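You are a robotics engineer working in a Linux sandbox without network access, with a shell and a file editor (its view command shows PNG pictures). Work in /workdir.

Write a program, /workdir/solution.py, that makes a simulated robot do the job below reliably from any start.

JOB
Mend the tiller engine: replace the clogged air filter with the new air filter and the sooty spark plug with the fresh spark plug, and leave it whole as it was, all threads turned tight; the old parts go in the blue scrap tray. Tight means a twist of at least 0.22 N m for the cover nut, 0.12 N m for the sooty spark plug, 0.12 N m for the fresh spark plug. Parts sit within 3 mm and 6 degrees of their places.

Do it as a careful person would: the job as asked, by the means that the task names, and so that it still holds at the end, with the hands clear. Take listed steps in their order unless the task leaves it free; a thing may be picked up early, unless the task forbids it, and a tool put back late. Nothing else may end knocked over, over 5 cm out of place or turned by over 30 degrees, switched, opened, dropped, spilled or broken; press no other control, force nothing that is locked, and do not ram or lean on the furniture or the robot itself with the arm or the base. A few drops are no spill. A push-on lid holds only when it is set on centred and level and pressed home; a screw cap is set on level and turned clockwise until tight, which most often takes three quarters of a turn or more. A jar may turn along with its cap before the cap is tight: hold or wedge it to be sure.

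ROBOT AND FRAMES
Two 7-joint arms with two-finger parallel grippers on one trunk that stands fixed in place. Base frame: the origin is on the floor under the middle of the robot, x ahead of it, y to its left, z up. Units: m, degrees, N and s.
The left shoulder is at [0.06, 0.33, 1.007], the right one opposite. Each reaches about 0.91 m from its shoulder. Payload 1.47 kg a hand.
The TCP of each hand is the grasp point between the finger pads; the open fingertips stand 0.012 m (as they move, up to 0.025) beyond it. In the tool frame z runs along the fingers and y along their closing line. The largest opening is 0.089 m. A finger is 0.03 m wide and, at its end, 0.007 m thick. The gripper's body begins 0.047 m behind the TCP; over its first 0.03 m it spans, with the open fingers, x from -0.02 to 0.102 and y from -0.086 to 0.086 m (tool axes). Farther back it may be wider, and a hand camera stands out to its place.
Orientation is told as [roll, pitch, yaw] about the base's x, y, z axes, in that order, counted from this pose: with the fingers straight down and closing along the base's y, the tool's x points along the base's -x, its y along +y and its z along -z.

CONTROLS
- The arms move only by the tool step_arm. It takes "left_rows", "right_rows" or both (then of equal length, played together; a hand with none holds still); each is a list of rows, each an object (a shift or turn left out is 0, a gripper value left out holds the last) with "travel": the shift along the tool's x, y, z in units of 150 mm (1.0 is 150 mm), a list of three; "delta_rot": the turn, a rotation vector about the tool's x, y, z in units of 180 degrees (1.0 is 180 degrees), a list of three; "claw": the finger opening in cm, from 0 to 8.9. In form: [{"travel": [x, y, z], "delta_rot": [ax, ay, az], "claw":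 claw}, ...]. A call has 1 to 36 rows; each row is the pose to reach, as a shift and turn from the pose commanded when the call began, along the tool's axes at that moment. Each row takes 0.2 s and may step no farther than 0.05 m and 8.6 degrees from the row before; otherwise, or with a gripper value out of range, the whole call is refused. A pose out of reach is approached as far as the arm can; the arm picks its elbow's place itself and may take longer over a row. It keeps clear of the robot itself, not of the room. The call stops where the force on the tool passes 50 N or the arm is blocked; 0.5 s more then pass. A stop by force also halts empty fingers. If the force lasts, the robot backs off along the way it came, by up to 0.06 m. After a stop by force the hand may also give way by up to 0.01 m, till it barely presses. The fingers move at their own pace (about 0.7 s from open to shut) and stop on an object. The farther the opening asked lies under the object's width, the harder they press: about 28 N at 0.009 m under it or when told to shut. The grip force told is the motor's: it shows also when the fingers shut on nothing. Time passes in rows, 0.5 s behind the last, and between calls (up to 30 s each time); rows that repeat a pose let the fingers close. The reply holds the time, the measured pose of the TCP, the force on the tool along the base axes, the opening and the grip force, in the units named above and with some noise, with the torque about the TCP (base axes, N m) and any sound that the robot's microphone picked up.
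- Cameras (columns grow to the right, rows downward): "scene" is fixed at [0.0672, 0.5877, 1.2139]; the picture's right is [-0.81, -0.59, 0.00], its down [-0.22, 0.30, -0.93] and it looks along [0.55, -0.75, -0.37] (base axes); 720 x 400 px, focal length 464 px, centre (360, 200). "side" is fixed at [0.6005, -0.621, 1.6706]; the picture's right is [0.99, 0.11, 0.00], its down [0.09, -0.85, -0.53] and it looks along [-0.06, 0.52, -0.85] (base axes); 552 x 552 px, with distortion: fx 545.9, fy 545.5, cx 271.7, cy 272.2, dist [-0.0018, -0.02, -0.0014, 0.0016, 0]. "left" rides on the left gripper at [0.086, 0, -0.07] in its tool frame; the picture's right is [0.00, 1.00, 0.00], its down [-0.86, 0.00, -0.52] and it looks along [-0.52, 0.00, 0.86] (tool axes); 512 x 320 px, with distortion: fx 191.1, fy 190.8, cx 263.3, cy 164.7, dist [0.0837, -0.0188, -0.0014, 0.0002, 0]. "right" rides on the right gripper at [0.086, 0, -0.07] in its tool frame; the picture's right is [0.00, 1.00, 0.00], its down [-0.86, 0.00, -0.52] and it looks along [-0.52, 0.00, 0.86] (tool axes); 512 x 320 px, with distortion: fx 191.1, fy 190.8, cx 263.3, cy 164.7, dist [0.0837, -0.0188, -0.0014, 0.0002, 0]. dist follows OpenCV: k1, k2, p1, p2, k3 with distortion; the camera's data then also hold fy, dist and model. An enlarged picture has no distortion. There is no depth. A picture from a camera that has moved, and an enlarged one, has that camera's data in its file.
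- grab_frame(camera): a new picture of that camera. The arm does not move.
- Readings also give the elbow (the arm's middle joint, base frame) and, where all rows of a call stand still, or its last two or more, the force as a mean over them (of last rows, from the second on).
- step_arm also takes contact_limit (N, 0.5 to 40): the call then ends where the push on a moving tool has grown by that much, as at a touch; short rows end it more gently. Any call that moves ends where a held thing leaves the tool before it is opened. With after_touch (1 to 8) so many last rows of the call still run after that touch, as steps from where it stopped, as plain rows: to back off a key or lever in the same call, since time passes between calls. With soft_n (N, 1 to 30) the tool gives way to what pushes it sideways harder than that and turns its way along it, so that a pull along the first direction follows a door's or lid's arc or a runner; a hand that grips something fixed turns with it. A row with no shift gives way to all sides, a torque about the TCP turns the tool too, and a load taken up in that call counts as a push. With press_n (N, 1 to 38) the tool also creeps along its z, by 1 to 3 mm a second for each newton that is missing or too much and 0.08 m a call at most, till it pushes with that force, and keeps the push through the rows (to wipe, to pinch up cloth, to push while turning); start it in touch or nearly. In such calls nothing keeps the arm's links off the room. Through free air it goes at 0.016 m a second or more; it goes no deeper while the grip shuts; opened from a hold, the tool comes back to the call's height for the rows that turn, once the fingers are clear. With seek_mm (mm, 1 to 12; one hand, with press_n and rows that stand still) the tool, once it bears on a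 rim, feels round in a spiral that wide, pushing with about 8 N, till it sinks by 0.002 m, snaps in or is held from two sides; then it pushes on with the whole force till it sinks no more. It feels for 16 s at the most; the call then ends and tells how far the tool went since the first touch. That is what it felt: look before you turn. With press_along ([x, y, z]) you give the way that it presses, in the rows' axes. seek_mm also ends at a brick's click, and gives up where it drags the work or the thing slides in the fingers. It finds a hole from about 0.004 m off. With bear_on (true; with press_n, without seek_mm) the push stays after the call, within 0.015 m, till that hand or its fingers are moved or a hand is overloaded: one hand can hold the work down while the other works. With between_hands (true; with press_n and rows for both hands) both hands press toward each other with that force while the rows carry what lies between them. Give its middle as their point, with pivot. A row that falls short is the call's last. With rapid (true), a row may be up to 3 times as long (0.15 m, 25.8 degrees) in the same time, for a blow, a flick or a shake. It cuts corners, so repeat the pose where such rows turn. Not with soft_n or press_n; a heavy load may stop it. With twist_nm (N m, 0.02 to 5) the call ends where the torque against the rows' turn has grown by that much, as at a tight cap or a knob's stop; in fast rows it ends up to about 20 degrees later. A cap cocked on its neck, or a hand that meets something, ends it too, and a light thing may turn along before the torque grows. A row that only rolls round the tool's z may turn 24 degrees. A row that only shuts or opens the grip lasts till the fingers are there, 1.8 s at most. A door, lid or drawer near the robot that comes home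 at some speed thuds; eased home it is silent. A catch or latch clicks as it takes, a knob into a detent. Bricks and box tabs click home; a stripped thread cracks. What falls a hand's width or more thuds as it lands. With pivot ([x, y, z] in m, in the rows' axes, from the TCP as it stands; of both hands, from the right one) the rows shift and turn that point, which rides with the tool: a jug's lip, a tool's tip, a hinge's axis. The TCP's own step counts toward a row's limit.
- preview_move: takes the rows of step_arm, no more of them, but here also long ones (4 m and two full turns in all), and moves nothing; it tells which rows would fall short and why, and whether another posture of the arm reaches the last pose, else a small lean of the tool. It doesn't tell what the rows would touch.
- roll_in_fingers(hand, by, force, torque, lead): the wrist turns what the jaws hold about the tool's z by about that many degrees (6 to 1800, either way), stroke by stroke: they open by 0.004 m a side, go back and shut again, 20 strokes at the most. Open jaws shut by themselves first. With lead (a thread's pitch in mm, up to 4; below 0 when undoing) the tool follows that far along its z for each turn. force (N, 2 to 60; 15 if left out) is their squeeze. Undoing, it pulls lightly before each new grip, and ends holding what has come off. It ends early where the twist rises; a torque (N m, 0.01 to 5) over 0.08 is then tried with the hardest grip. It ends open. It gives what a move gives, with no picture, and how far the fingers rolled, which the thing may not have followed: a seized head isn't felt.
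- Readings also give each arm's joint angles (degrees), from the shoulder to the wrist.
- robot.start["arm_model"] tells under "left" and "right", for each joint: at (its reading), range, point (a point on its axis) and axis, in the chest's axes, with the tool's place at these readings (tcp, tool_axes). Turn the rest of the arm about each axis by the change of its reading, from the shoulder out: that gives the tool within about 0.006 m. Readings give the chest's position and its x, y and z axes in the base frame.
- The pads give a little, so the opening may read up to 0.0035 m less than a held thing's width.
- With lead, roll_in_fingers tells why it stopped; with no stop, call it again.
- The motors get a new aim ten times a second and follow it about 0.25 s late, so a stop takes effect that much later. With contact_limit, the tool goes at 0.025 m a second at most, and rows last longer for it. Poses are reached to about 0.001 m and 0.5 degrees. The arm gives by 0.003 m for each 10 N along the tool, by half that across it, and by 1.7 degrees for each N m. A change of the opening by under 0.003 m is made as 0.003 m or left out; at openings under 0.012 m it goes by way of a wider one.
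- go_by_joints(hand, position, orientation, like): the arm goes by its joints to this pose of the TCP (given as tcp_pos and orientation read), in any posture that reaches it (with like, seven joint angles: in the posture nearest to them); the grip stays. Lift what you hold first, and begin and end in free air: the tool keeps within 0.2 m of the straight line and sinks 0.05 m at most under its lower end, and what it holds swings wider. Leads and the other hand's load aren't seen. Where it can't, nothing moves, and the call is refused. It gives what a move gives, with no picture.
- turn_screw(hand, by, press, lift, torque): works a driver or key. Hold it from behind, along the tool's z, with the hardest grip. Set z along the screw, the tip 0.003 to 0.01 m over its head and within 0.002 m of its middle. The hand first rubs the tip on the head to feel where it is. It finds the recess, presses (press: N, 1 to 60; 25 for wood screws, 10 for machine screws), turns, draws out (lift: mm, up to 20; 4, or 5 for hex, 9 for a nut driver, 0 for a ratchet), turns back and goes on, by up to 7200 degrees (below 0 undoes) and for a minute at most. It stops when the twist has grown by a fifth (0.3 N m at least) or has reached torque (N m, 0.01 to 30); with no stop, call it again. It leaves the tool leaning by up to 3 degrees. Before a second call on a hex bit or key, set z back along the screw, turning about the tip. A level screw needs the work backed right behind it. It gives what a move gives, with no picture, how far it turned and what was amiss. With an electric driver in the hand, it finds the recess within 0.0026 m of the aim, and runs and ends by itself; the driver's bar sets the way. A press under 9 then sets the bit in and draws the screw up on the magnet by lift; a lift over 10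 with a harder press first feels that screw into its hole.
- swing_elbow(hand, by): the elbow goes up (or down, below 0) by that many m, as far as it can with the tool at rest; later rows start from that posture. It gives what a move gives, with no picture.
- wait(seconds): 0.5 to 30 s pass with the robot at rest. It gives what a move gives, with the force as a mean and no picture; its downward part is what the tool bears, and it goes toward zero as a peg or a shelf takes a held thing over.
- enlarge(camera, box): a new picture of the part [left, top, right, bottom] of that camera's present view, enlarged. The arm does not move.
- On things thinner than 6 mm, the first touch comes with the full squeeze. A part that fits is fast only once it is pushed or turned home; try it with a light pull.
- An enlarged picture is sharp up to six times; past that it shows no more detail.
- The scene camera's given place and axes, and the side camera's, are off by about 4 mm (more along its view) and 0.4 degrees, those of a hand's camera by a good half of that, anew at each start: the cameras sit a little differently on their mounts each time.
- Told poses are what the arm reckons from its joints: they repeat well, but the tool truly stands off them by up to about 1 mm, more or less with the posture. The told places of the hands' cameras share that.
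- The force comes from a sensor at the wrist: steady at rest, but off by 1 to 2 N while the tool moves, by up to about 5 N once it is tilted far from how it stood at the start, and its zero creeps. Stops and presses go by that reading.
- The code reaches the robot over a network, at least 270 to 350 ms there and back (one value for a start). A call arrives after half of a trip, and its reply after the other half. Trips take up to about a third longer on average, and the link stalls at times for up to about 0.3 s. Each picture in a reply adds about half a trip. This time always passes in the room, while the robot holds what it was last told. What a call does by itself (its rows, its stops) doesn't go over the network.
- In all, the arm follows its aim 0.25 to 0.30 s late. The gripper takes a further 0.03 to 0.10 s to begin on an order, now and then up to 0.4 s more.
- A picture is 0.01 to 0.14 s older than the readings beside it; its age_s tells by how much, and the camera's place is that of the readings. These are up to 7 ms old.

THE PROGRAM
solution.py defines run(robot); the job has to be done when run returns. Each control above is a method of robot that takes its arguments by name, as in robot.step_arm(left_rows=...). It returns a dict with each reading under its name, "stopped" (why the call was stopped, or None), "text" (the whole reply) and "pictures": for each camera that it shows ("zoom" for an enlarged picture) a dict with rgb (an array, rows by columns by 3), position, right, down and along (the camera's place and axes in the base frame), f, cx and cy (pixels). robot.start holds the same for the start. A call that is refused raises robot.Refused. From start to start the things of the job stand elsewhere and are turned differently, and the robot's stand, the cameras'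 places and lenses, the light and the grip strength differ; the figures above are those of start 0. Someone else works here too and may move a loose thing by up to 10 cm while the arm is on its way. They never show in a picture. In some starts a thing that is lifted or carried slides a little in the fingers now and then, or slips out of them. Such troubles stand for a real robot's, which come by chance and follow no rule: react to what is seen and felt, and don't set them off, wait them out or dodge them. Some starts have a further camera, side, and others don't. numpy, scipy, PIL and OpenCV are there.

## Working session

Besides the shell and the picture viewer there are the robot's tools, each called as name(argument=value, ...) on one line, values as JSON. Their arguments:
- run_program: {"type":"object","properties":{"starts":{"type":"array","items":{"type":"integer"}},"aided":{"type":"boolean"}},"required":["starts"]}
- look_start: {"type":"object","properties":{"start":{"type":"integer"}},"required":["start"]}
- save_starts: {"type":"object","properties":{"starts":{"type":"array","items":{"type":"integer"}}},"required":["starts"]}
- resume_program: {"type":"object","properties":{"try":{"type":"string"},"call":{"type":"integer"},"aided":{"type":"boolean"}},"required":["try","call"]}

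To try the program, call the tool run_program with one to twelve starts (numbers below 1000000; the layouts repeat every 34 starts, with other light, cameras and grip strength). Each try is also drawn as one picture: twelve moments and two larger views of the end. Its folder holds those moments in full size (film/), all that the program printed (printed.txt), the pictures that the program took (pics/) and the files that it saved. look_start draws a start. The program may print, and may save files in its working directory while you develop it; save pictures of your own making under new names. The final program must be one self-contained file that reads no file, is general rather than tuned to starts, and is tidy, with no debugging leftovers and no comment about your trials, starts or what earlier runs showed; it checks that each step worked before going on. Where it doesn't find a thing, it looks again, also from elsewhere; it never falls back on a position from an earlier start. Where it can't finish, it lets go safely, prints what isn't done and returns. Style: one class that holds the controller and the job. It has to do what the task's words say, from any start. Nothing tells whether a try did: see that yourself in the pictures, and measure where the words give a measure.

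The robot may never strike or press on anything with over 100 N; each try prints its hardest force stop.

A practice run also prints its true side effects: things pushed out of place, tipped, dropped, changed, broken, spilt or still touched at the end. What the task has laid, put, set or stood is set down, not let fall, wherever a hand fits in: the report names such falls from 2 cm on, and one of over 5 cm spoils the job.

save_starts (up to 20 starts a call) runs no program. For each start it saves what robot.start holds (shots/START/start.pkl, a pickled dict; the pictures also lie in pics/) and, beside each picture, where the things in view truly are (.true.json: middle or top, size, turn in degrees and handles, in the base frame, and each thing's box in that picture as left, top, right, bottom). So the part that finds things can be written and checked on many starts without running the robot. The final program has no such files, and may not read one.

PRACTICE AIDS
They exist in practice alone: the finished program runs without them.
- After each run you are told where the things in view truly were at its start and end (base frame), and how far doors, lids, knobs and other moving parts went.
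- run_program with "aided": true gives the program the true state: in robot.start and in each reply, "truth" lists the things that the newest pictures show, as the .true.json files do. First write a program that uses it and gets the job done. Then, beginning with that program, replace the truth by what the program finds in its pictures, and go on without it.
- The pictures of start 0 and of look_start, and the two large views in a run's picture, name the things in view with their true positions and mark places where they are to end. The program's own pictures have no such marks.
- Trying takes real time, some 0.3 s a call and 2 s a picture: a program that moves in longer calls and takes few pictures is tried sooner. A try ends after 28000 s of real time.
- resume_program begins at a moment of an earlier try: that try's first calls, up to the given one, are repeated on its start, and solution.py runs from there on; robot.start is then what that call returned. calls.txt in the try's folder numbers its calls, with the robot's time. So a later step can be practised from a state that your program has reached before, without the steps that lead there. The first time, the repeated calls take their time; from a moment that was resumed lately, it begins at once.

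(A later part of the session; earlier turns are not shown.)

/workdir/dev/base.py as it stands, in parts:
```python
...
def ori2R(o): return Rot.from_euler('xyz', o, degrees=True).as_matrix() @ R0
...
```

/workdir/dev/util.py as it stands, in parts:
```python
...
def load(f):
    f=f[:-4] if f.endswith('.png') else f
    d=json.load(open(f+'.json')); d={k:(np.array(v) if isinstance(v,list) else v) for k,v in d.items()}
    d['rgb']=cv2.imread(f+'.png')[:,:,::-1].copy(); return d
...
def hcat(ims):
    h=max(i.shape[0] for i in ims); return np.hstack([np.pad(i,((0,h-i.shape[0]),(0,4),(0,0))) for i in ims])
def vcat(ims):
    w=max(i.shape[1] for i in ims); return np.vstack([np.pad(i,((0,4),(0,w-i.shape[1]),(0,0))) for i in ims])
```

```bash
cd /workdir; R=runs/013_start2; cut -c1-150 $R/printed.txt | sed 's/M \[.*\] w/w/' | head -72
```

```text
grip t 332.5 [0.4794, -0.3207, 0.7855] [-0.2, -0.1, -90.0] F [0.2, -0.2, 0.0] w 0.0544 g 28.3 stop 
clogged air filter over 0.006 t 337.9 [0.6062, -0.1323, 0.9601] [-0.2, -0.1, -90.1] F [0.0, -0.2, -0.4] w 0.0544 g 27.8 stop 
touch t 344.4 [0.6055, -0.1318, 0.9091] [-0.2, -0.1, -90.1] F [-0.5, -0.6, 0.3] w 0.0544 g 27.9 stop stopped in row 28 (right han
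clogged air filter: [0.606, -0.132, 0.888] yaw -90.0 tilt 0 [0.864, 0.912]
seek t 352.6 [0.6006, -0.1328, 0.8774] [-0.3, -0.1, -90.1] F [-0.1, -0.4, 0.6] w 0.0544 g 28.2 stop stopped in row 4 (right hand)
the right tool went since the first touch: [-0.0051, -0.0009, -0.0315]
clogged air filter: [0.601, -0.133, 0.856] yaw -90.0 tilt 0 [0.832, 0.88]
clogged air filter over 0.003 t 361.4 [0.6034, -0.1313, 0.9605] [0.2, 0.0, -90.1] F [0.1, -0.1, -0.4] w 0.0544 g 28.2 stop 
touch t 367.9 [0.6036, -0.1319, 0.9078] [0.1, -0.1, -90.1] F [-0.6, -0.7, 0.1] w 0.0544 g 28.3 stop stopped in row 28 (right hand
clogged air filter: [0.604, -0.132, 0.886] yaw -90.0 tilt 0 [0.862, 0.91]
seek t 373.3 [0.6005, -0.1328, 0.8774] [-0.2, -0.1, -90.1] F [0.0, -0.2, 0.6] w 0.0544 g 27.7 stop stopped in row 4 (right hand):
the right tool went since the first touch: [-0.0033, -0.0009, -0.0302]
clogged air filter: [0.601, -0.133, 0.856] yaw -90.0 tilt 0 [0.832, 0.88]
clogged air filter over 0.0015 t 381.9 [0.6018, -0.132, 0.9603] [-0.2, -0.1, -90.1] F [0.2, -0.3, -0.6] w 0.0544 g 28.0 stop 
touch t 388.7 [0.6011, -0.132, 0.905] [0.4, 0.0, -90.1] F [0.1, -0.3, -0.4] w 0.0544 g 28.0 stop stopped in row 29 (right hand): t
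clogged air filter: [0.601, -0.132, 0.884] yaw -90.0 tilt 1 [0.859, 0.908]
seek t 399.4 [0.5994, -0.133, 0.8773] [-0.2, 0.2, -89.5] F [0.7, 0.6, 0.3] w 0.0544 g 28.0 stop stopped in row 4 (right hand): i
the right tool went since the first touch: [-0.0015, -0.0009, -0.0023]
clogged air filter: [0.599, -0.133, 0.856] yaw -90.0 tilt 0 [0.832, 0.88]
clogged air filter: [0.599, -0.133, 0.856] yaw -90.0 tilt 0 [0.832, 0.88]
grip t 415.2 [0.6004, -0.419, 0.8187] [-0.1, -0.1, -90.0] F [0.5, -0.4, 0.1] w 0.0441 g 27.9 stop 
air cleaner cover over 0.004 t 425.1 [0.6046, -0.1325, 0.9904] [0.1, 0.5, -89.9] F [0.4, -0.3, -0.9] w 0.0441 g 28.0 stop 
touch t 429.7 [0.6049, -0.1322, 0.959] [0.1, 0.5, -89.9] F [0.4, -0.3, 0.2] w 0.0441 g 27.7 stop stopped in row 18 (right hand): 
air cleaner cover: [0.605, -0.132, 0.914] yaw -90.0 tilt 1 [0.88, 0.948]
seek t 437.7 [0.6004, -0.1334, 0.9107] [0.1, 0.6, -89.9] F [0.2, -0.5, 0.2] w 0.0441 g 28.5 stop stopped in row 4 (right hand): i
the right tool went since the first touch: [-0.0047, -0.001, -0.048]
air cleaner cover: [0.601, -0.133, 0.866] yaw -90.0 tilt 0 [0.832, 0.899]
air cleaner cover over 0.0025 t 444.0 [0.6022, -0.1321, 0.9899] [-0.1, -0.1, -90.2] F [0.4, -0.3, -0.8] w 0.0441 g 28.1 stop 
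touch t 451.3 [0.6018, -0.1319, 0.9301] [-0.1, -0.2, -90.2] F [-0.1, -0.5, -0.1] w 0.0441 g 28.0 stop stopped in row 32 (right ha
air cleaner cover: [0.602, -0.132, 0.885] yaw -91.0 tilt 1 [0.851, 0.919]
seek t 455.5 [0.6007, -0.1323, 0.9106] [0.1, 0.3, -90.2] F [0.1, -0.4, 0.6] w 0.0441 g 27.8 stop stopped in row 4 (right hand): it
the right tool went since the first touch: [-0.0008, -0.0006, -0.0193]
air cleaner cover: [0.601, -0.132, 0.866] yaw -91.0 tilt 0 [0.832, 0.899]
air cleaner cover over 0.0012 t 464.0 [0.6008, -0.1322, 0.9902] [0.1, -0.2, -90.2] F [0.3, -0.3, -0.9] w 0.0441 g 27.8 stop 
touch t 474.2 [0.6009, -0.132, 0.9109] [0.1, -0.2, -90.2] F [0.2, -0.2, 0.1] w 0.0441 g 28.0 stop stopped in row 6 (right hand): t
air cleaner cover: [0.601, -0.132, 0.866] yaw -91.0 tilt 0 [0.832, 0.9]
air cleaner cover: [0.601, -0.132, 0.866] yaw -91.0 tilt 0 [0.832, 0.899]
grip t 490.1 [0.4797, -0.4205, 0.7666] [0.3, -0.1, -90.2] F [0.2, -0.3, 0.0] w 0.0181 g 28.4 stop 
nut touch 0.003 t 503.5 [0.6034, -0.132, 0.9326] [-0.2, -0.2, -89.9] F [0.2, -0.2, 0.4] w 0.0181 g 28.0 stop stopped in row 11 (r
cover nut: [0.604, -0.132, 0.916] yaw 88.0 tilt 1 [0.906, 0.926]
nut touch 0.002 t 512.1 [0.5998, -0.1315, 0.932] [-0.2, -0.1, -89.7] F [-0.9, 0.0, -0.9] w 0.0181 g 27.5 stop stopped in row 9 (
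cover nut: [0.6, -0.132, 0.915] yaw 84.0 tilt 0 [0.905, 0.925]
nut touch 0.001 t 520.8 [0.5997, -0.1315, 0.932] [0.1, 0.2, -89.7] F [-2.2, 0.5, 0.5] w 0.0181 g 28.1 stop stopped in row 9 (rig
cover nut: [0.6, -0.132, 0.915] yaw 84.0 tilt 0 [0.905, 0.925]
nut touch 0 t 529.5 [0.5995, -0.1322, 0.9324] [-0.1, 0.1, -89.7] F [0.6, 0.7, 0.5] w 0.0181 g 28.0 stop stopped in row 10 (right h
cover nut: [0.6, -0.132, 0.915] yaw 84.0 tilt 0 [0.905, 0.925]
cover nut: [0.6, -0.132, 0.915] yaw 84.0 tilt 0 [0.905, 0.925]
in 0 t 537.9 [0.5997, -0.132, 0.9316] [0.0, 0.0, 89.8] F [-3.2, 0.5, 0.3] w 0.0181 g 27.7 stop 
cover nut: [0.6, -0.132, 0.915] yaw -97.0 tilt 0 [0.905, 0.925]
in 1 t 549.5 [0.5997, -0.1318, 0.9307] [0.1, 0.0, 89.6] F [-3.4, -0.1, -0.1] w 0.0181 g 28.3 stop 
in 2 t 560.6 [0.5998, -0.1321, 0.9305] [0.0, -0.1, 90.0] F [-3.9, -0.5, 2.3] w 0.0181 g 27.6 stop 
in 3 t 572.3 [0.5999, -0.1317, 0.9297] [0.0, 0.1, 89.7] F [-3.1, 0.4, 0.4] w 0.0176 g 27.6 stop 
cover nut: [0.6, -0.132, 0.913] yaw 82.0 tilt 0 [0.903, 0.923]
in 4 t 583.9 [0.5998, -0.1316, 0.9291] [0.1, 0.0, 89.6] F [-2.4, 1.0, -0.2] w 0.0176 g 28.1 stop 
in 5 t 595.2 [0.5998, -0.1322, 0.9282] [0.1, -0.1, 89.4] F [-3.0, 0.7, 0.0] w 0.0176 g 27.4 stop 
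in 6 t 606.4 [0.6, -0.1323, 0.9274] [0.0, -0.1, 89.5] F [-3.3, 0.6, 0.3] w 0.0176 g 28.0 stop 
cover nut: [0.6, -0.132, 0.911] yaw -100.0 tilt 0 [0.901, 0.921]
in 7 t 618.4 [0.5998, -0.1324, 0.9274] [0.0, -0.2, 89.9] F [-2.6, 0.3, 0.4] w 0.0176 g 27.8 stop 
in 8 t 629.6 [0.5998, -0.132, 0.9263] [0.1, 0.1, 89.8] F [-2.7, 1.1, 0.0] w 0.0176 g 28.2 stop 
in 9 t 642.1 [0.5998, -0.1322, 0.9262] [-0.1, 0.0, 89.5] F [-2.5, 1.3, 0.6] w 0.0176 g 28.3 stop 
cover nut: [0.6, -0.132, 0.909] yaw 77.0 tilt 0 [0.899, 0.919]
in 10 t 652.2 [0.6002, -0.1319, 0.9257] [0.0, 0.0, -166.7] F [1.4, 0.5, -0.2] w 0.0172 g 26.9 stop stopped in row 6 (right hand):
-169.4 0.14 0.0172 []
-172.6 0.21 0.0176 []
-175.5 0.12 0.0176 []
-178.7 0.12 0.0176 []
cover nut: [0.6, -0.132, 0.909] yaw -6.0 tilt 0 [0.899, 0.919]
178.4 0.16 0.0181 []
175.2 0.05 0.0181 []
172.5 0.08 0.0181 []
169.3 0.01 0.0181 []
cover nut: [0.6, -0.132, 0.909] yaw -7.0 tilt 0 [0.899, 0.919]
```

```bash
cd /workdir; cat > dev/c1.py <<'E'
from util import *
import pickle
Ct=np.array([[0,1,0],[-0.856,0,-0.517],[-0.517,0,0.856]]).T
ims=[]
for s in range(12):
    d=pickle.load(open(f'shots/{s}/start.pkl','rb'))
    out=[]
    for h in ('right','left'):
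        p=d['pictures'][h]; R=ori2R(d[h+'_orientation']); t=R.T@(p['position']-d[h+'_tcp_pos'])
        C=R.T@np.stack([p['right'],p['down'],p['along']],1)
        out.append(((t*1000).round(1),np.degrees(Rot.from_matrix(C@Ct.T).as_rotvec()).round(2)))
    print(s,out)
    im=d['pictures']['right']['rgb'][:,:,::-1]
    c=cv2.resize(np.hstack([im[190:230,160:200],im[190:230,330:370]]),None,fx=6,fy=6,interpolation=cv2.INTER_NEAREST)
    c[60]=(0,255,255); c[:,150]=(0,255,255); c[:,330]=(0,255,255); ims.append(c)
cv2.imwrite('dev/m1.png',vcat([hcat(ims[i:i+4]) for i in (0,4,8)]))
E
python3 dev/c1.py
```

```text
0 [(array([ 84.9,   0.5, -68.9]), array([-0.1 , -0.05,  0.06])), (array([ 86.1,   0.6, -70.5]), array([-0.06, -0.02,  0.05]))]
1 [(array([ 85. ,   0.4, -69.4]), array([0.04, 0.02, 0.03])), (array([ 85.7,   0.3, -70.4]), array([0.05, 0.05, 0.02]))]
2 [(array([ 85.6,  -0.4, -69.2]), array([0.06, 0.01, 0.  ])), (array([ 85.1,  -0.3, -70.7]), array([ 0.03, -0.05,  0.01]))]
3 [(array([ 85.3,  -0.4, -68.9]), array([0.1 , 0.03, 0.03])), (array([ 85.2,  -0. , -70.5]), array([0.1 , 0.03, 0.01]))]
4 [(array([ 86. ,   0.8, -68.6]), array([ 0.  , -0.01,  0.06])), (array([ 86. ,  -0.4, -70.5]), array([-0.08, -0.01,  0.03]))]
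5 [(array([ 84.7,   0. , -68.6]), array([ 0.06, -0.01,  0.07])), (array([ 85.2,   0.8, -70.7]), array([0.07, 0.01, 0.08]))]
6 [(array([ 85.3,   0.4, -68.9]), array([-0.08, -0.01,  0.07])), (array([ 85.9,   0.5, -70.6]), array([-0.06, -0.02,  0.05]))]
7 [(array([ 88. ,   0. , -68.4]), array([ 0.03, -0.04, -0.07])), (array([ 85.7,  -0.5, -70.7]), array([ 0.01, -0.08, -0.03]))]
8 [(array([ 85.9,  -0.7, -69.5]), array([-0.04, -0.05,  0.  ])), (array([ 85.5,  -0.4, -70.6]), array([-0.07, -0.02,  0.02]))]
9 [(array([ 85.4,  -0.5, -68.8]), array([ 0.06, -0.06,  0.02])), (array([ 85.1,  -0.1, -70.8]), array([ 0.03, -0.07,  0.04]))]
10 [(array([ 85.9,   0.6, -69.5]), array([-0.04, -0.11, -0.02])), (array([ 85.9,  -0.1, -70.7]), array([ 0.  , -0.05, -0.01]))]
11 [(array([ 86.1,   0.8, -68.6]), array([0.02, 0.  , 0.05])), (array([ 86.5,  -0.2, -70.7]), array([-0.03, -0.02, -0.01]))]
```

View /workdir/dev/m1.png

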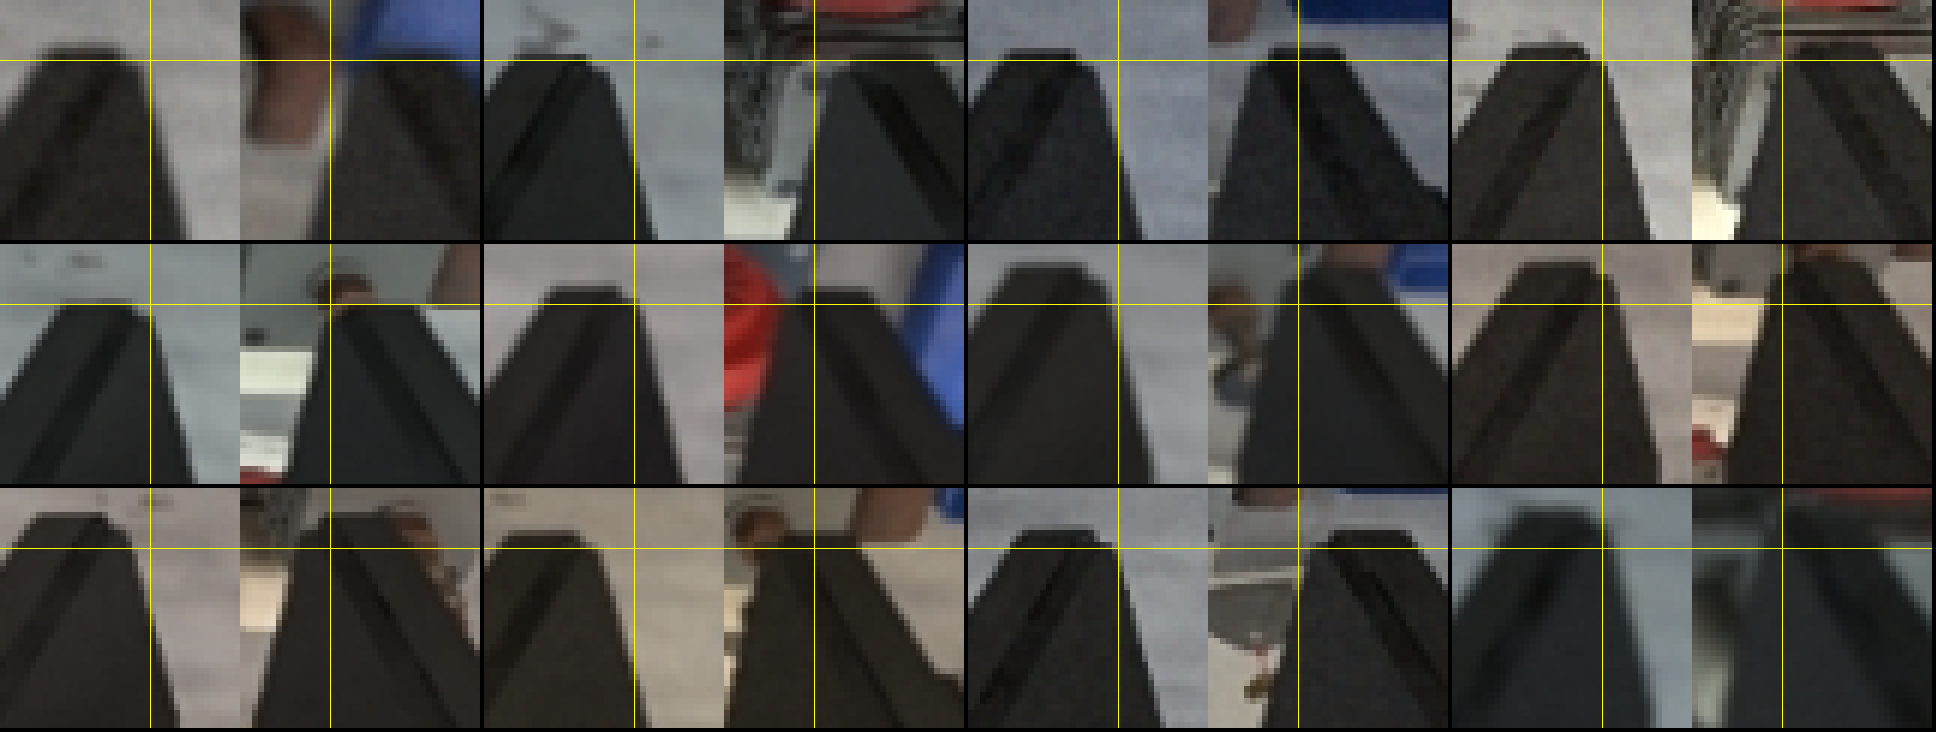

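```bash
cd /workdir; ls; ls dev runs; cat dev/base.py; cat dev/util.py; cat dev/summ.py
```

```text
dev
pics
runs
shots
solution.py
start0
dev:
base.py
c1.py
e1.py
e10.py
e11.py
e2.py
e3.py
e4.py
e5.py
e6.py
e7.py
e8.py
e9.py
g1.py
g2.py
m1.png
m2.png
mont.py
summ.py
tile.py
util.py

runs:
003_start2
004_start2
005_start2
006_start2
007_start2
008_start2
009_start2
010_start2
011_start0
012_start0
013_start2
import numpy as np, cv2
from scipy.spatial.transform import Rotation as Rot
R0 = np.diag([-1.0, 1.0, -1.0])
def ori2R(o): return Rot.from_euler('xyz', o, degrees=True).as_matrix() @ R0
def R2ori(R): return Rot.from_matrix(R @ R0).as_euler('xyz', degrees=True)
def down(yaw): return ori2R([0, 0, yaw])
class Base:
    def __init__(s, robot):
        s.r = robot; s.last = robot.start
        s.cmd = {h: s.pose(h) for h in ('left', 'right')}
        s.truth = {}
        s.note(robot.start)
    def note(s, rep):
        if 'left_tcp_pos' in rep: s.last = rep
        tr = rep.get('truth')
        if tr:
            if isinstance(tr, dict): tr = tr.get('things', tr)
            for t in tr: s.truth[t['name']] = t
        return rep
    def pose(s, h): return np.array(s.last[h + '_tcp_pos']), ori2R(s.last[h + '_orientation'])
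    def sync(s, h): s.cmd[h] = s.pose(h)
    def move(s, h, p=None, R=None, claw=None, step=0.04, rstep=8.0, hold=0, **kw):
        p0, Ra = s.cmd[h]
        p = p0 if p is None else np.array(p, float); R = Ra if R is None else R
        rv = Rot.from_matrix(Ra.T @ R).as_rotvec()
        n = max(1, int(np.ceil(max(np.linalg.norm(p - p0) / step, np.degrees(np.linalg.norm(rv)) / rstep))))
        poses = [(p0 + (p - p0) * k / n, Ra @ Rot.from_rotvec(rv * k / n).as_matrix()) for k in range(1, n + 1)]
        poses += [poses[-1]] * hold
        while poses:
            part, poses = poses[:36], poses[36:]
            pc, Rc = s.cmd[h]
            rows = []
            for q, Q in part:
                row = {'travel': (Rc.T @ (q - pc) / 0.15).tolist(), 'delta_rot': (Rot.from_matrix(Rc.T @ Q).as_rotvec() / np.pi).tolist()}
                if claw is not None: row['claw'] = claw * 100
                rows.append(row)
            rep = s.note(s.r.step_arm(**{h + '_rows': rows}, **kw))
            if rep['stopped'] or 'press_n' in kw or 'soft_n' in kw:
                s.sync(h); break
            s.cmd[h] = part[-1]
        return rep
    def show(s, h, tag=''):
        l = s.last
        print(tag, 't', l['time_s'], l[h + '_tcp_pos'], l[h + '_orientation'], 'F', l[h + '_wrist_force'], 'M', l[h + '_moment'], 'w', l[h + '_width'], 'g', l[h + '_grasp_force'], 'stop', (l['stopped'] or '')[:70])
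def project(pic, P):
    d = np.atleast_2d(P) - pic['position']
    x = d @ pic['right'] / (d @ pic['along']); y = d @ pic['down'] / (d @ pic['along'])
    if pic.get('dist') is not None:
        k1, k2, p1, p2, k3 = pic['dist']; r2 = x * x + y * y
        g = 1 + k1 * r2 + k2 * r2 ** 2 + k3 * r2 ** 3
        x, y = x * g + 2 * p1 * x * y + p2 * (r2 + 2 * x * x), y * g + p1 * (r2 + 2 * y * y) + 2 * p2 * x * y
    return np.stack([pic['cx'] + pic['f'] * x, pic['cy'] + pic.get('fy', pic['f']) * y], -1)
def box_at(pic, P, rad):
    u, v = project(pic, P)[0]
    r = rad * pic['f'] / np.dot(np.array(P) - pic['position'], pic['along'])
    H, W = pic['rgb'].shape[:2]
    return [int(np.clip(u - r, 0, W - 20)), int(np.clip(v - r, 0, H - 20)), int(np.clip(u + r, 20, W)), int(np.clip(v + r, 20, H))]
def _go(s, h, p=None, R=None, tol=0.0004, **kw):
    p = s.cmd[h][0] if p is None else np.array(p, float); R = s.cmd[h][1] if R is None else R
    rep = s.move(h, p, R, **kw)
    for k in range(4):
        if rep['stopped']: return rep
        pm, Rm = s.pose(h)
        if np.linalg.norm(pm - p) < tol and np.degrees(Rot.from_matrix(Rm.T @ R).magnitude()) < 0.25: break
        s.sync(h); rep = s.move(h, p, R)
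    return rep
Base.go = _go
def _t(s, n):
    t = s.truth[n]; return f"{n}: {t['centre']} yaw {t['yaw']} tilt {t['tilt']} {t['foot_top_z']}"
Base.t = _t
def _extra(s):
    return [l for l in s.last['text'].split('\n') if not l.startswith(('left_', 'right_', 'chest', 'time_s', 'right joints', 'left joints'))]
Base.extra = _extra
def _zs(s, P, r=0.05):
    if not hasattr(s, 'sc'): s.sc = s.note(s.r.grab_frame(camera='scene'))['pictures']['scene']
    return s.note(s.r.enlarge(camera='scene', box=box_at(s.sc, P, r)))
def _zh(s, h, P, r=0.04):
    pic = s.note(s.r.grab_frame(camera=h))['pictures'][h]
    return s.note(s.r.enlarge(camera=h, box=box_at(pic, P, r)))
Base.zs = _zs; Base.zh = _zh
import json, cv2, numpy as np, sys
sys.path.insert(0,'/workdir/dev')
from base import *
def load(f):
    f=f[:-4] if f.endswith('.png') else f
    d=json.load(open(f+'.json')); d={k:(np.array(v) if isinstance(v,list) else v) for k,v in d.items()}
    d['rgb']=cv2.imread(f+'.png')[:,:,::-1].copy(); return d
def rect(pic,O,ax,ay,xr,yr,res,grid=0.01,gain=1.0):
    xs=np.arange(xr[0],xr[1],res); ys=np.arange(yr[0],yr[1],res)
    X,Y=np.meshgrid(xs,ys); P=np.array(O)+X[...,None]*np.array(ax)+Y[...,None]*np.array(ay)
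    uv=project(pic,P.reshape(-1,3)).reshape(*X.shape,2).astype(np.float32)
    im=cv2.remap(pic['rgb'],uv[...,0],uv[...,1],cv2.INTER_CUBIC)[:,:,::-1].copy()
    im=(255*(im/255.)**(1/gain)).astype(np.uint8); ov=im.copy()
    for g in np.arange(np.ceil(xr[0]/grid),xr[1]/grid):
        u=int(round((g*grid-xr[0])/res)); cv2.line(ov,(u,0),(u,im.shape[0]),(0,255,255) if g else (0,0,255),1)
    for g in np.arange(np.ceil(yr[0]/grid),yr[1]/grid):
        u=int(round((g*grid-yr[0])/res)); cv2.line(ov,(0,u),(im.shape[1],u),(0,255,255) if g else (0,0,255),1)
    im=cv2.addWeighted(im,0.72,ov,0.28,0)
    for g in np.arange(np.ceil(xr[0]/grid),xr[1]/grid):
        u=int(round((g*grid-xr[0])/res)); cv2.putText(im,str(int(round(g*grid*1000))),(u-8,10),0,0.35,(0,255,0),1)
    for g in np.arange(np.ceil(yr[0]/grid),yr[1]/grid):
        u=int(round((g*grid-yr[0])/res)); cv2.putText(im,str(int(round(g*grid*1000))),(0,u+3),0,0.35,(0,255,0),1)
    return im
def hcat(ims):
    h=max(i.shape[0] for i in ims); return np.hstack([np.pad(i,((0,h-i.shape[0]),(0,4),(0,0))) for i in ims])
def vcat(ims):
    w=max(i.shape[1] for i in ims); return np.vstack([np.pad(i,((0,4),(0,w-i.shape[1]),(0,0))) for i in ims])
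import pickle, json, glob, numpy as np
for s in range(34):
    d=pickle.load(open(f'shots/{s}/start.pkl','rb'))
    th={}
    for f in glob.glob(f'shots/{s}/pics/*.true.json'):
        for t in json.load(open(f))['things']: th[t['name']]=t
    print(s, list(d['pictures'].keys()), d['left_tcp_pos'], d['right_tcp_pos'], d['chest position'])
    for n in sorted(th):
        t=th[n]
        print('    ',n, t.get('centre',t.get('top')), t['size'], t['yaw'], t.get('tilt'), t.get('foot_top_z'))
```

```bash
cd /workdir; python3 dev/summ.py 2>&1 | head -80; cat shots/0/pics/000_right.true.json | head -120
```

```text
0 ['scene', 'right', 'left', 'side'] [0.3795, 0.0967, 1.1873] [0.3461, -0.1829, 1.1384] [-0.0, -0.0001, 1.0072]
     air cleaner cover [0.6, -0.182, 0.865] [0.074, 0.074, 0.067] -90.0 0 [0.832, 0.899]
     blue scrap tray [0.61, 0.17, 0.744] [0.176, 0.136] -90.0 None None
     cover nut [0.6, -0.182, 0.909] [0.038, 0.018, 0.02] -90.0 0 [0.899, 0.919]
     fresh spark plug [0.559, -0.414, 0.749] [0.024, 0.021, 0.064] -54.0 98 [0.734, 0.764]
     new air filter [0.463, -0.122, 0.764] [0.056, 0.055, 0.048] -27.0 0 [0.74, 0.788]
     sooty spark plug [0.6, -0.062, 0.895] [0.024, 0.021, 0.064] -90.0 0 [0.863, 0.927]
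1 ['scene', 'right', 'left', 'side'] [0.3598, 0.1557, 1.202] [0.3498, -0.1754, 1.1335] [0.0001, 0.0002, 1.007]
     air cleaner cover [0.6, -0.082, 0.865] [0.074, 0.074, 0.067] -90.0 0 [0.832, 0.899]
     blue scrap tray [0.61, 0.27, 0.744] [0.176, 0.136] -90.0 None None
     cover nut [0.6, -0.082, 0.909] [0.038, 0.018, 0.02] -90.0 0 [0.899, 0.919]
     fresh spark plug [0.663, -0.3, 0.749] [0.024, 0.021, 0.064] 6.0 98 [0.734, 0.764]
     new air filter [0.732, -0.167, 0.764] [0.056, 0.055, 0.048] 1.0 0 [0.74, 0.788]
     sooty spark plug [0.6, 0.038, 0.895] [0.024, 0.021, 0.064] -90.0 0 [0.863, 0.927]
2 ['scene', 'right', 'left', 'side'] [0.3755, 0.1099, 1.1362] [0.3668, -0.1372, 1.1806] [0.0001, 0.0, 1.0069]
     air cleaner cover [0.6, -0.132, 0.865] [0.074, 0.074, 0.067] -90.0 0 [0.832, 0.899]
     blue scrap tray [0.61, 0.22, 0.744] [0.176, 0.136] -90.0 None None
     cover nut [0.6, -0.132, 0.909] [0.038, 0.018, 0.02] -90.0 0 [0.899, 0.919]
     fresh spark plug [0.706, -0.149, 0.749] [0.024, 0.021, 0.064] -75.0 98 [0.734, 0.764]
     new air filter [0.735, -0.227, 0.764] [0.056, 0.055, 0.048] 100.0 0 [0.74, 0.788]
     sooty spark plug [0.6, -0.012, 0.895] [0.024, 0.021, 0.064] -90.0 0 [0.863, 0.927]
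3 ['scene', 'right', 'left', 'side'] [0.3492, 0.1773, 1.1281] [0.3758, -0.1095, 1.1026] [0.0001, -0.0001, 1.0073]
     air cleaner cover [0.6, -0.032, 0.865] [0.074, 0.074, 0.067] -90.0 0 [0.832, 0.899]
     blue scrap tray [0.61, 0.32, 0.744] [0.176, 0.136] -90.0 None None
     cover nut [0.6, -0.032, 0.909] [0.038, 0.018, 0.02] -90.0 0 [0.899, 0.919]
     fresh spark plug [0.59, -0.257, 0.749] [0.024, 0.021, 0.064] 180.0 98 [0.734, 0.764]
     new air filter [0.73, -0.082, 0.764] [0.056, 0.055, 0.048] 175.0 0 [0.74, 0.788]
     sooty spark plug [0.6, 0.088, 0.895] [0.024, 0.021, 0.064] -90.0 0 [0.863, 0.927]
4 ['scene', 'right', 'left', 'side'] [0.3442, 0.1872, 1.1106] [0.3745, -0.1134, 1.1627] [-0.0, 0.0001, 1.0071]
     air cleaner cover [0.6, -0.032, 0.865] [0.074, 0.074, 0.067] -90.0 0 [0.832, 0.899]
     blue scrap tray [0.61, 0.32, 0.744] [0.176, 0.136] -90.0 None None
     cover nut [0.6, -0.032, 0.909] [0.038, 0.018, 0.02] -90.0 0 [0.899, 0.919]
     fresh spark plug [0.709, -0.237, 0.749] [0.024, 0.021, 0.064] -163.0 98 [0.734, 0.764]
     new air filter [0.74, -0.059, 0.764] [0.056, 0.055, 0.048] 98.0 0 [0.74, 0.788]
     sooty spark plug [0.6, 0.088, 0.895] [0.024, 0.021, 0.064] -90.0 0 [0.863, 0.927]
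5 ['scene', 'right', 'left', 'side'] [0.3894, 0.0431, 1.0821] [0.3721, -0.2748, 1.1271] [0.0001, 0.0001, 1.0069]
     air cleaner cover [0.7, -0.232, 0.865] [0.074, 0.074, 0.067] -90.0 0 [0.832, 0.899]
     blue scrap tray [0.71, 0.12, 0.744] [0.176, 0.136] -90.0 None None
     cover nut [0.7, -0.232, 0.909] [0.038, 0.018, 0.02] -90.0 0 [0.899, 0.919]
     fresh spark plug [0.711, -0.316, 0.749] [0.024, 0.021, 0.064] -14.0 98 [0.734, 0.764]
     new air filter [0.569, -0.28, 0.764] [0.056, 0.055, 0.048] -43.0 0 [0.74, 0.788]
     sooty spark plug [0.7, -0.112, 0.895] [0.024, 0.021, 0.064] -90.0 0 [0.863, 0.927]
6 ['scene', 'right', 'left', 'side'] [0.3725, 0.1216, 1.1183] [0.3369, -0.1994, 1.1936] [-0.0, -0.0001, 1.007]
     air cleaner cover [0.6, -0.132, 0.865] [0.074, 0.074, 0.067] -90.0 0 [0.832, 0.899]
     blue scrap tray [0.61, 0.22, 0.744] [0.176, 0.136] -90.0 None None
     cover nut [0.6, -0.132, 0.909] [0.038, 0.018, 0.02] -90.0 0 [0.899, 0.919]
     fresh spark plug [0.549, -0.311, 0.749] [0.024, 0.021, 0.064] 100.0 98 [0.734, 0.764]
     new air filter [0.738, -0.168, 0.764] [0.056, 0.055, 0.048] 12.0 0 [0.74, 0.788]
     sooty spark plug [0.6, -0.012, 0.895] [0.024, 0.021, 0.064] -90.0 0 [0.863, 0.927]
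7 ['scene', 'right', 'left', 'side'] [0.3598, 0.1547, 1.1308] [0.3674, -0.137, 1.1971] [-0.0, -0.0, 1.0069]
     air cleaner cover [0.6, -0.032, 0.865] [0.074, 0.074, 0.067] -90.0 0 [0.832, 0.899]
     blue scrap tray [0.61, 0.32, 0.744] [0.176, 0.136] -90.0 None None
     cover nut [0.6, -0.032, 0.909] [0.038, 0.018, 0.02] -90.0 0 [0.899, 0.919]
     fresh spark plug [0.682, -0.086, 0.749] [0.024, 0.021, 0.064] -62.0 98 [0.734, 0.764]
     new air filter [0.646, -0.163, 0.764] [0.056, 0.055, 0.048] 65.0 0 [0.74, 0.788]
     sooty spark plug [0.6, 0.088, 0.895] [0.024, 0.021, 0.064] -90.0 0 [0.863, 0.927]
8 ['scene', 'right', 'left', 'side'] [0.412, 0.211, 1.1828] [0.3639, -0.1458, 1.1743] [-0.0001, -0.0001, 1.007]
     air cleaner cover [0.6, -0.032, 0.865] [0.074, 0.074, 0.067] -90.0 0 [0.832, 0.899]
     blue scrap tray [0.61, 0.32, 0.744] [0.176, 0.136] -90.0 None None
     cover nut [0.6, -0.032, 0.909] [0.038, 0.018, 0.02] -90.0 0 [0.899, 0.919]
     fresh spark plug [0.478, -0.197, 0.749] [0.024, 0.021, 0.064] -136.0 98 [0.734, 0.764]
     new air filter [0.766, -0.09, 0.764] [0.056, 0.055, 0.048] -17.0 0 [0.74, 0.788]
     sooty spark plug [0.6, 0.088, 0.895] [0.024, 0.021, 0.064] -90.0 0 [0.863, 0.927]
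9 ['scene', 'right', 'left', 'side'] [0.3562, 0.1632, 1.1497] [0.3813, -0.0882, 1.158] [0.0, -0.0, 1.007]
     air cleaner cover [0.6, -0.032, 0.865] [0.074, 0.074, 0.067] -90.0 0 [0.832, 0.899]
     blue scrap tray [0.61, 0.32, 0.744] [0.176, 0.136] -90.0 None None
     cover nut [0.6, -0.032, 0.909] [0.038, 0.018, 0.02] -90.0 0 [0.899, 0.919]
     fresh spark plug [0.447, -0.149, 0.749] [0.024, 0.021, 0.064] -110.0 98 [0.734, 0.764]
     new air filter [0.657, -0.174, 0.764] [0.056, 0.055, 0.048] -148.0 0 [0.74, 0.788]
     sooty spark plug [0.6, 0.088, 0.895] [0.024, 0.021, 0.064] -90.0 0 [0.863, 0.927]
10 ['scene', 'right', 'left', 'side'] [0.3748, 0.1133, 1.11] [0.3546, -0.1657, 1.2109] [0.0001, 0.0001, 1.0071]
     air cleaner cover [0.6, -0.132, 0.865] [0.074, 0.074, 0.067] -90.0 0 [0.832, 0.899]
     blue scrap tray [0.61, 0.22, 0.744] [0.176, 0.136] -90.0 None None
     cover nut [0.6, -0.132, 0.909] [0.038, 0.018, 0.02] -90.0 0 [0.899, 0.919]
     fresh spark plug [0.472, -0.241, 0.749] [0.024, 0.021, 0.064] -20.0 98 [0.734, 0.764]
     new air filter [0.638, -0.231, 0.764] [0.056, 0.055, 0.048] -66.0 0 [0.74, 0.788]
     scrap tray [0.61, 0.22, 0.755] [0.19, 0.15, 0.03] -90.0 0 [0.74, 0.77]
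     sooty spark plug [0.6, -0.012, 0.895] [0.024, 0.021, 0.064] -90.0 0 [0.863, 0.927]
11 ['scene', 'right', 'left', 'side'] [0.3583, 0.1575, 1.2095] [0.3671, -0.1352, 1.1118] [-0.0, -0.0002, 1.0069]
     air cleaner cover [0.6, -0.032, 0.865] [0.074, 0.074, 0.067] -90.0 0 [0.832, 0.899]
{"time_s": 0.0, "things": [{"name": "new air filter", "centre": [0.463, -0.122, 0.764], "size": [0.056, 0.055, 0.048], "yaw": -27.0, "tilt": 0, "foot_top_z": [0.74, 0.788], "box": [277, 127, 301, 155]}, {"name": "air cleaner cover", "centre": [0.6, -0.182, 0.865], "size": [0.074, 0.074, 0.067], "yaw": -90.0, "tilt": 0, "foot_top_z": [0.832, 0.899], "box": [249, 191, 281, 227]}, {"name": "fresh spark plug", "centre": [0.559, -0.414, 0.749], "size": [0.024, 0.021, 0.064], "yaw": -54.0, "tilt": 98, "foot_top_z": [0.734, 0.764], "box": [173, 161, 192, 180]}, {"name": "cover nut", "centre": [0.6, -0.182, 0.909], "size": [0.038, 0.018, 0.02], "yaw": -90.0, "tilt": 0, "foot_top_z": [0.899, 0.919], "box": [256, 218, 274, 228]}, {"name": "sooty spark plug", "centre": [0.6, -0.062, 0.895], "size": [0.024, 0.021, 0.064], "yaw": -90.0, "tilt": 0, "foot_top_z": [0.863, 0.927], "box": [310, 209, 322, 232]}, {"name": "blue scrap tray", "top": [0.61, 0.17, 0.744], "size": [0.176, 0.136], "yaw": -90.0}]}
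```

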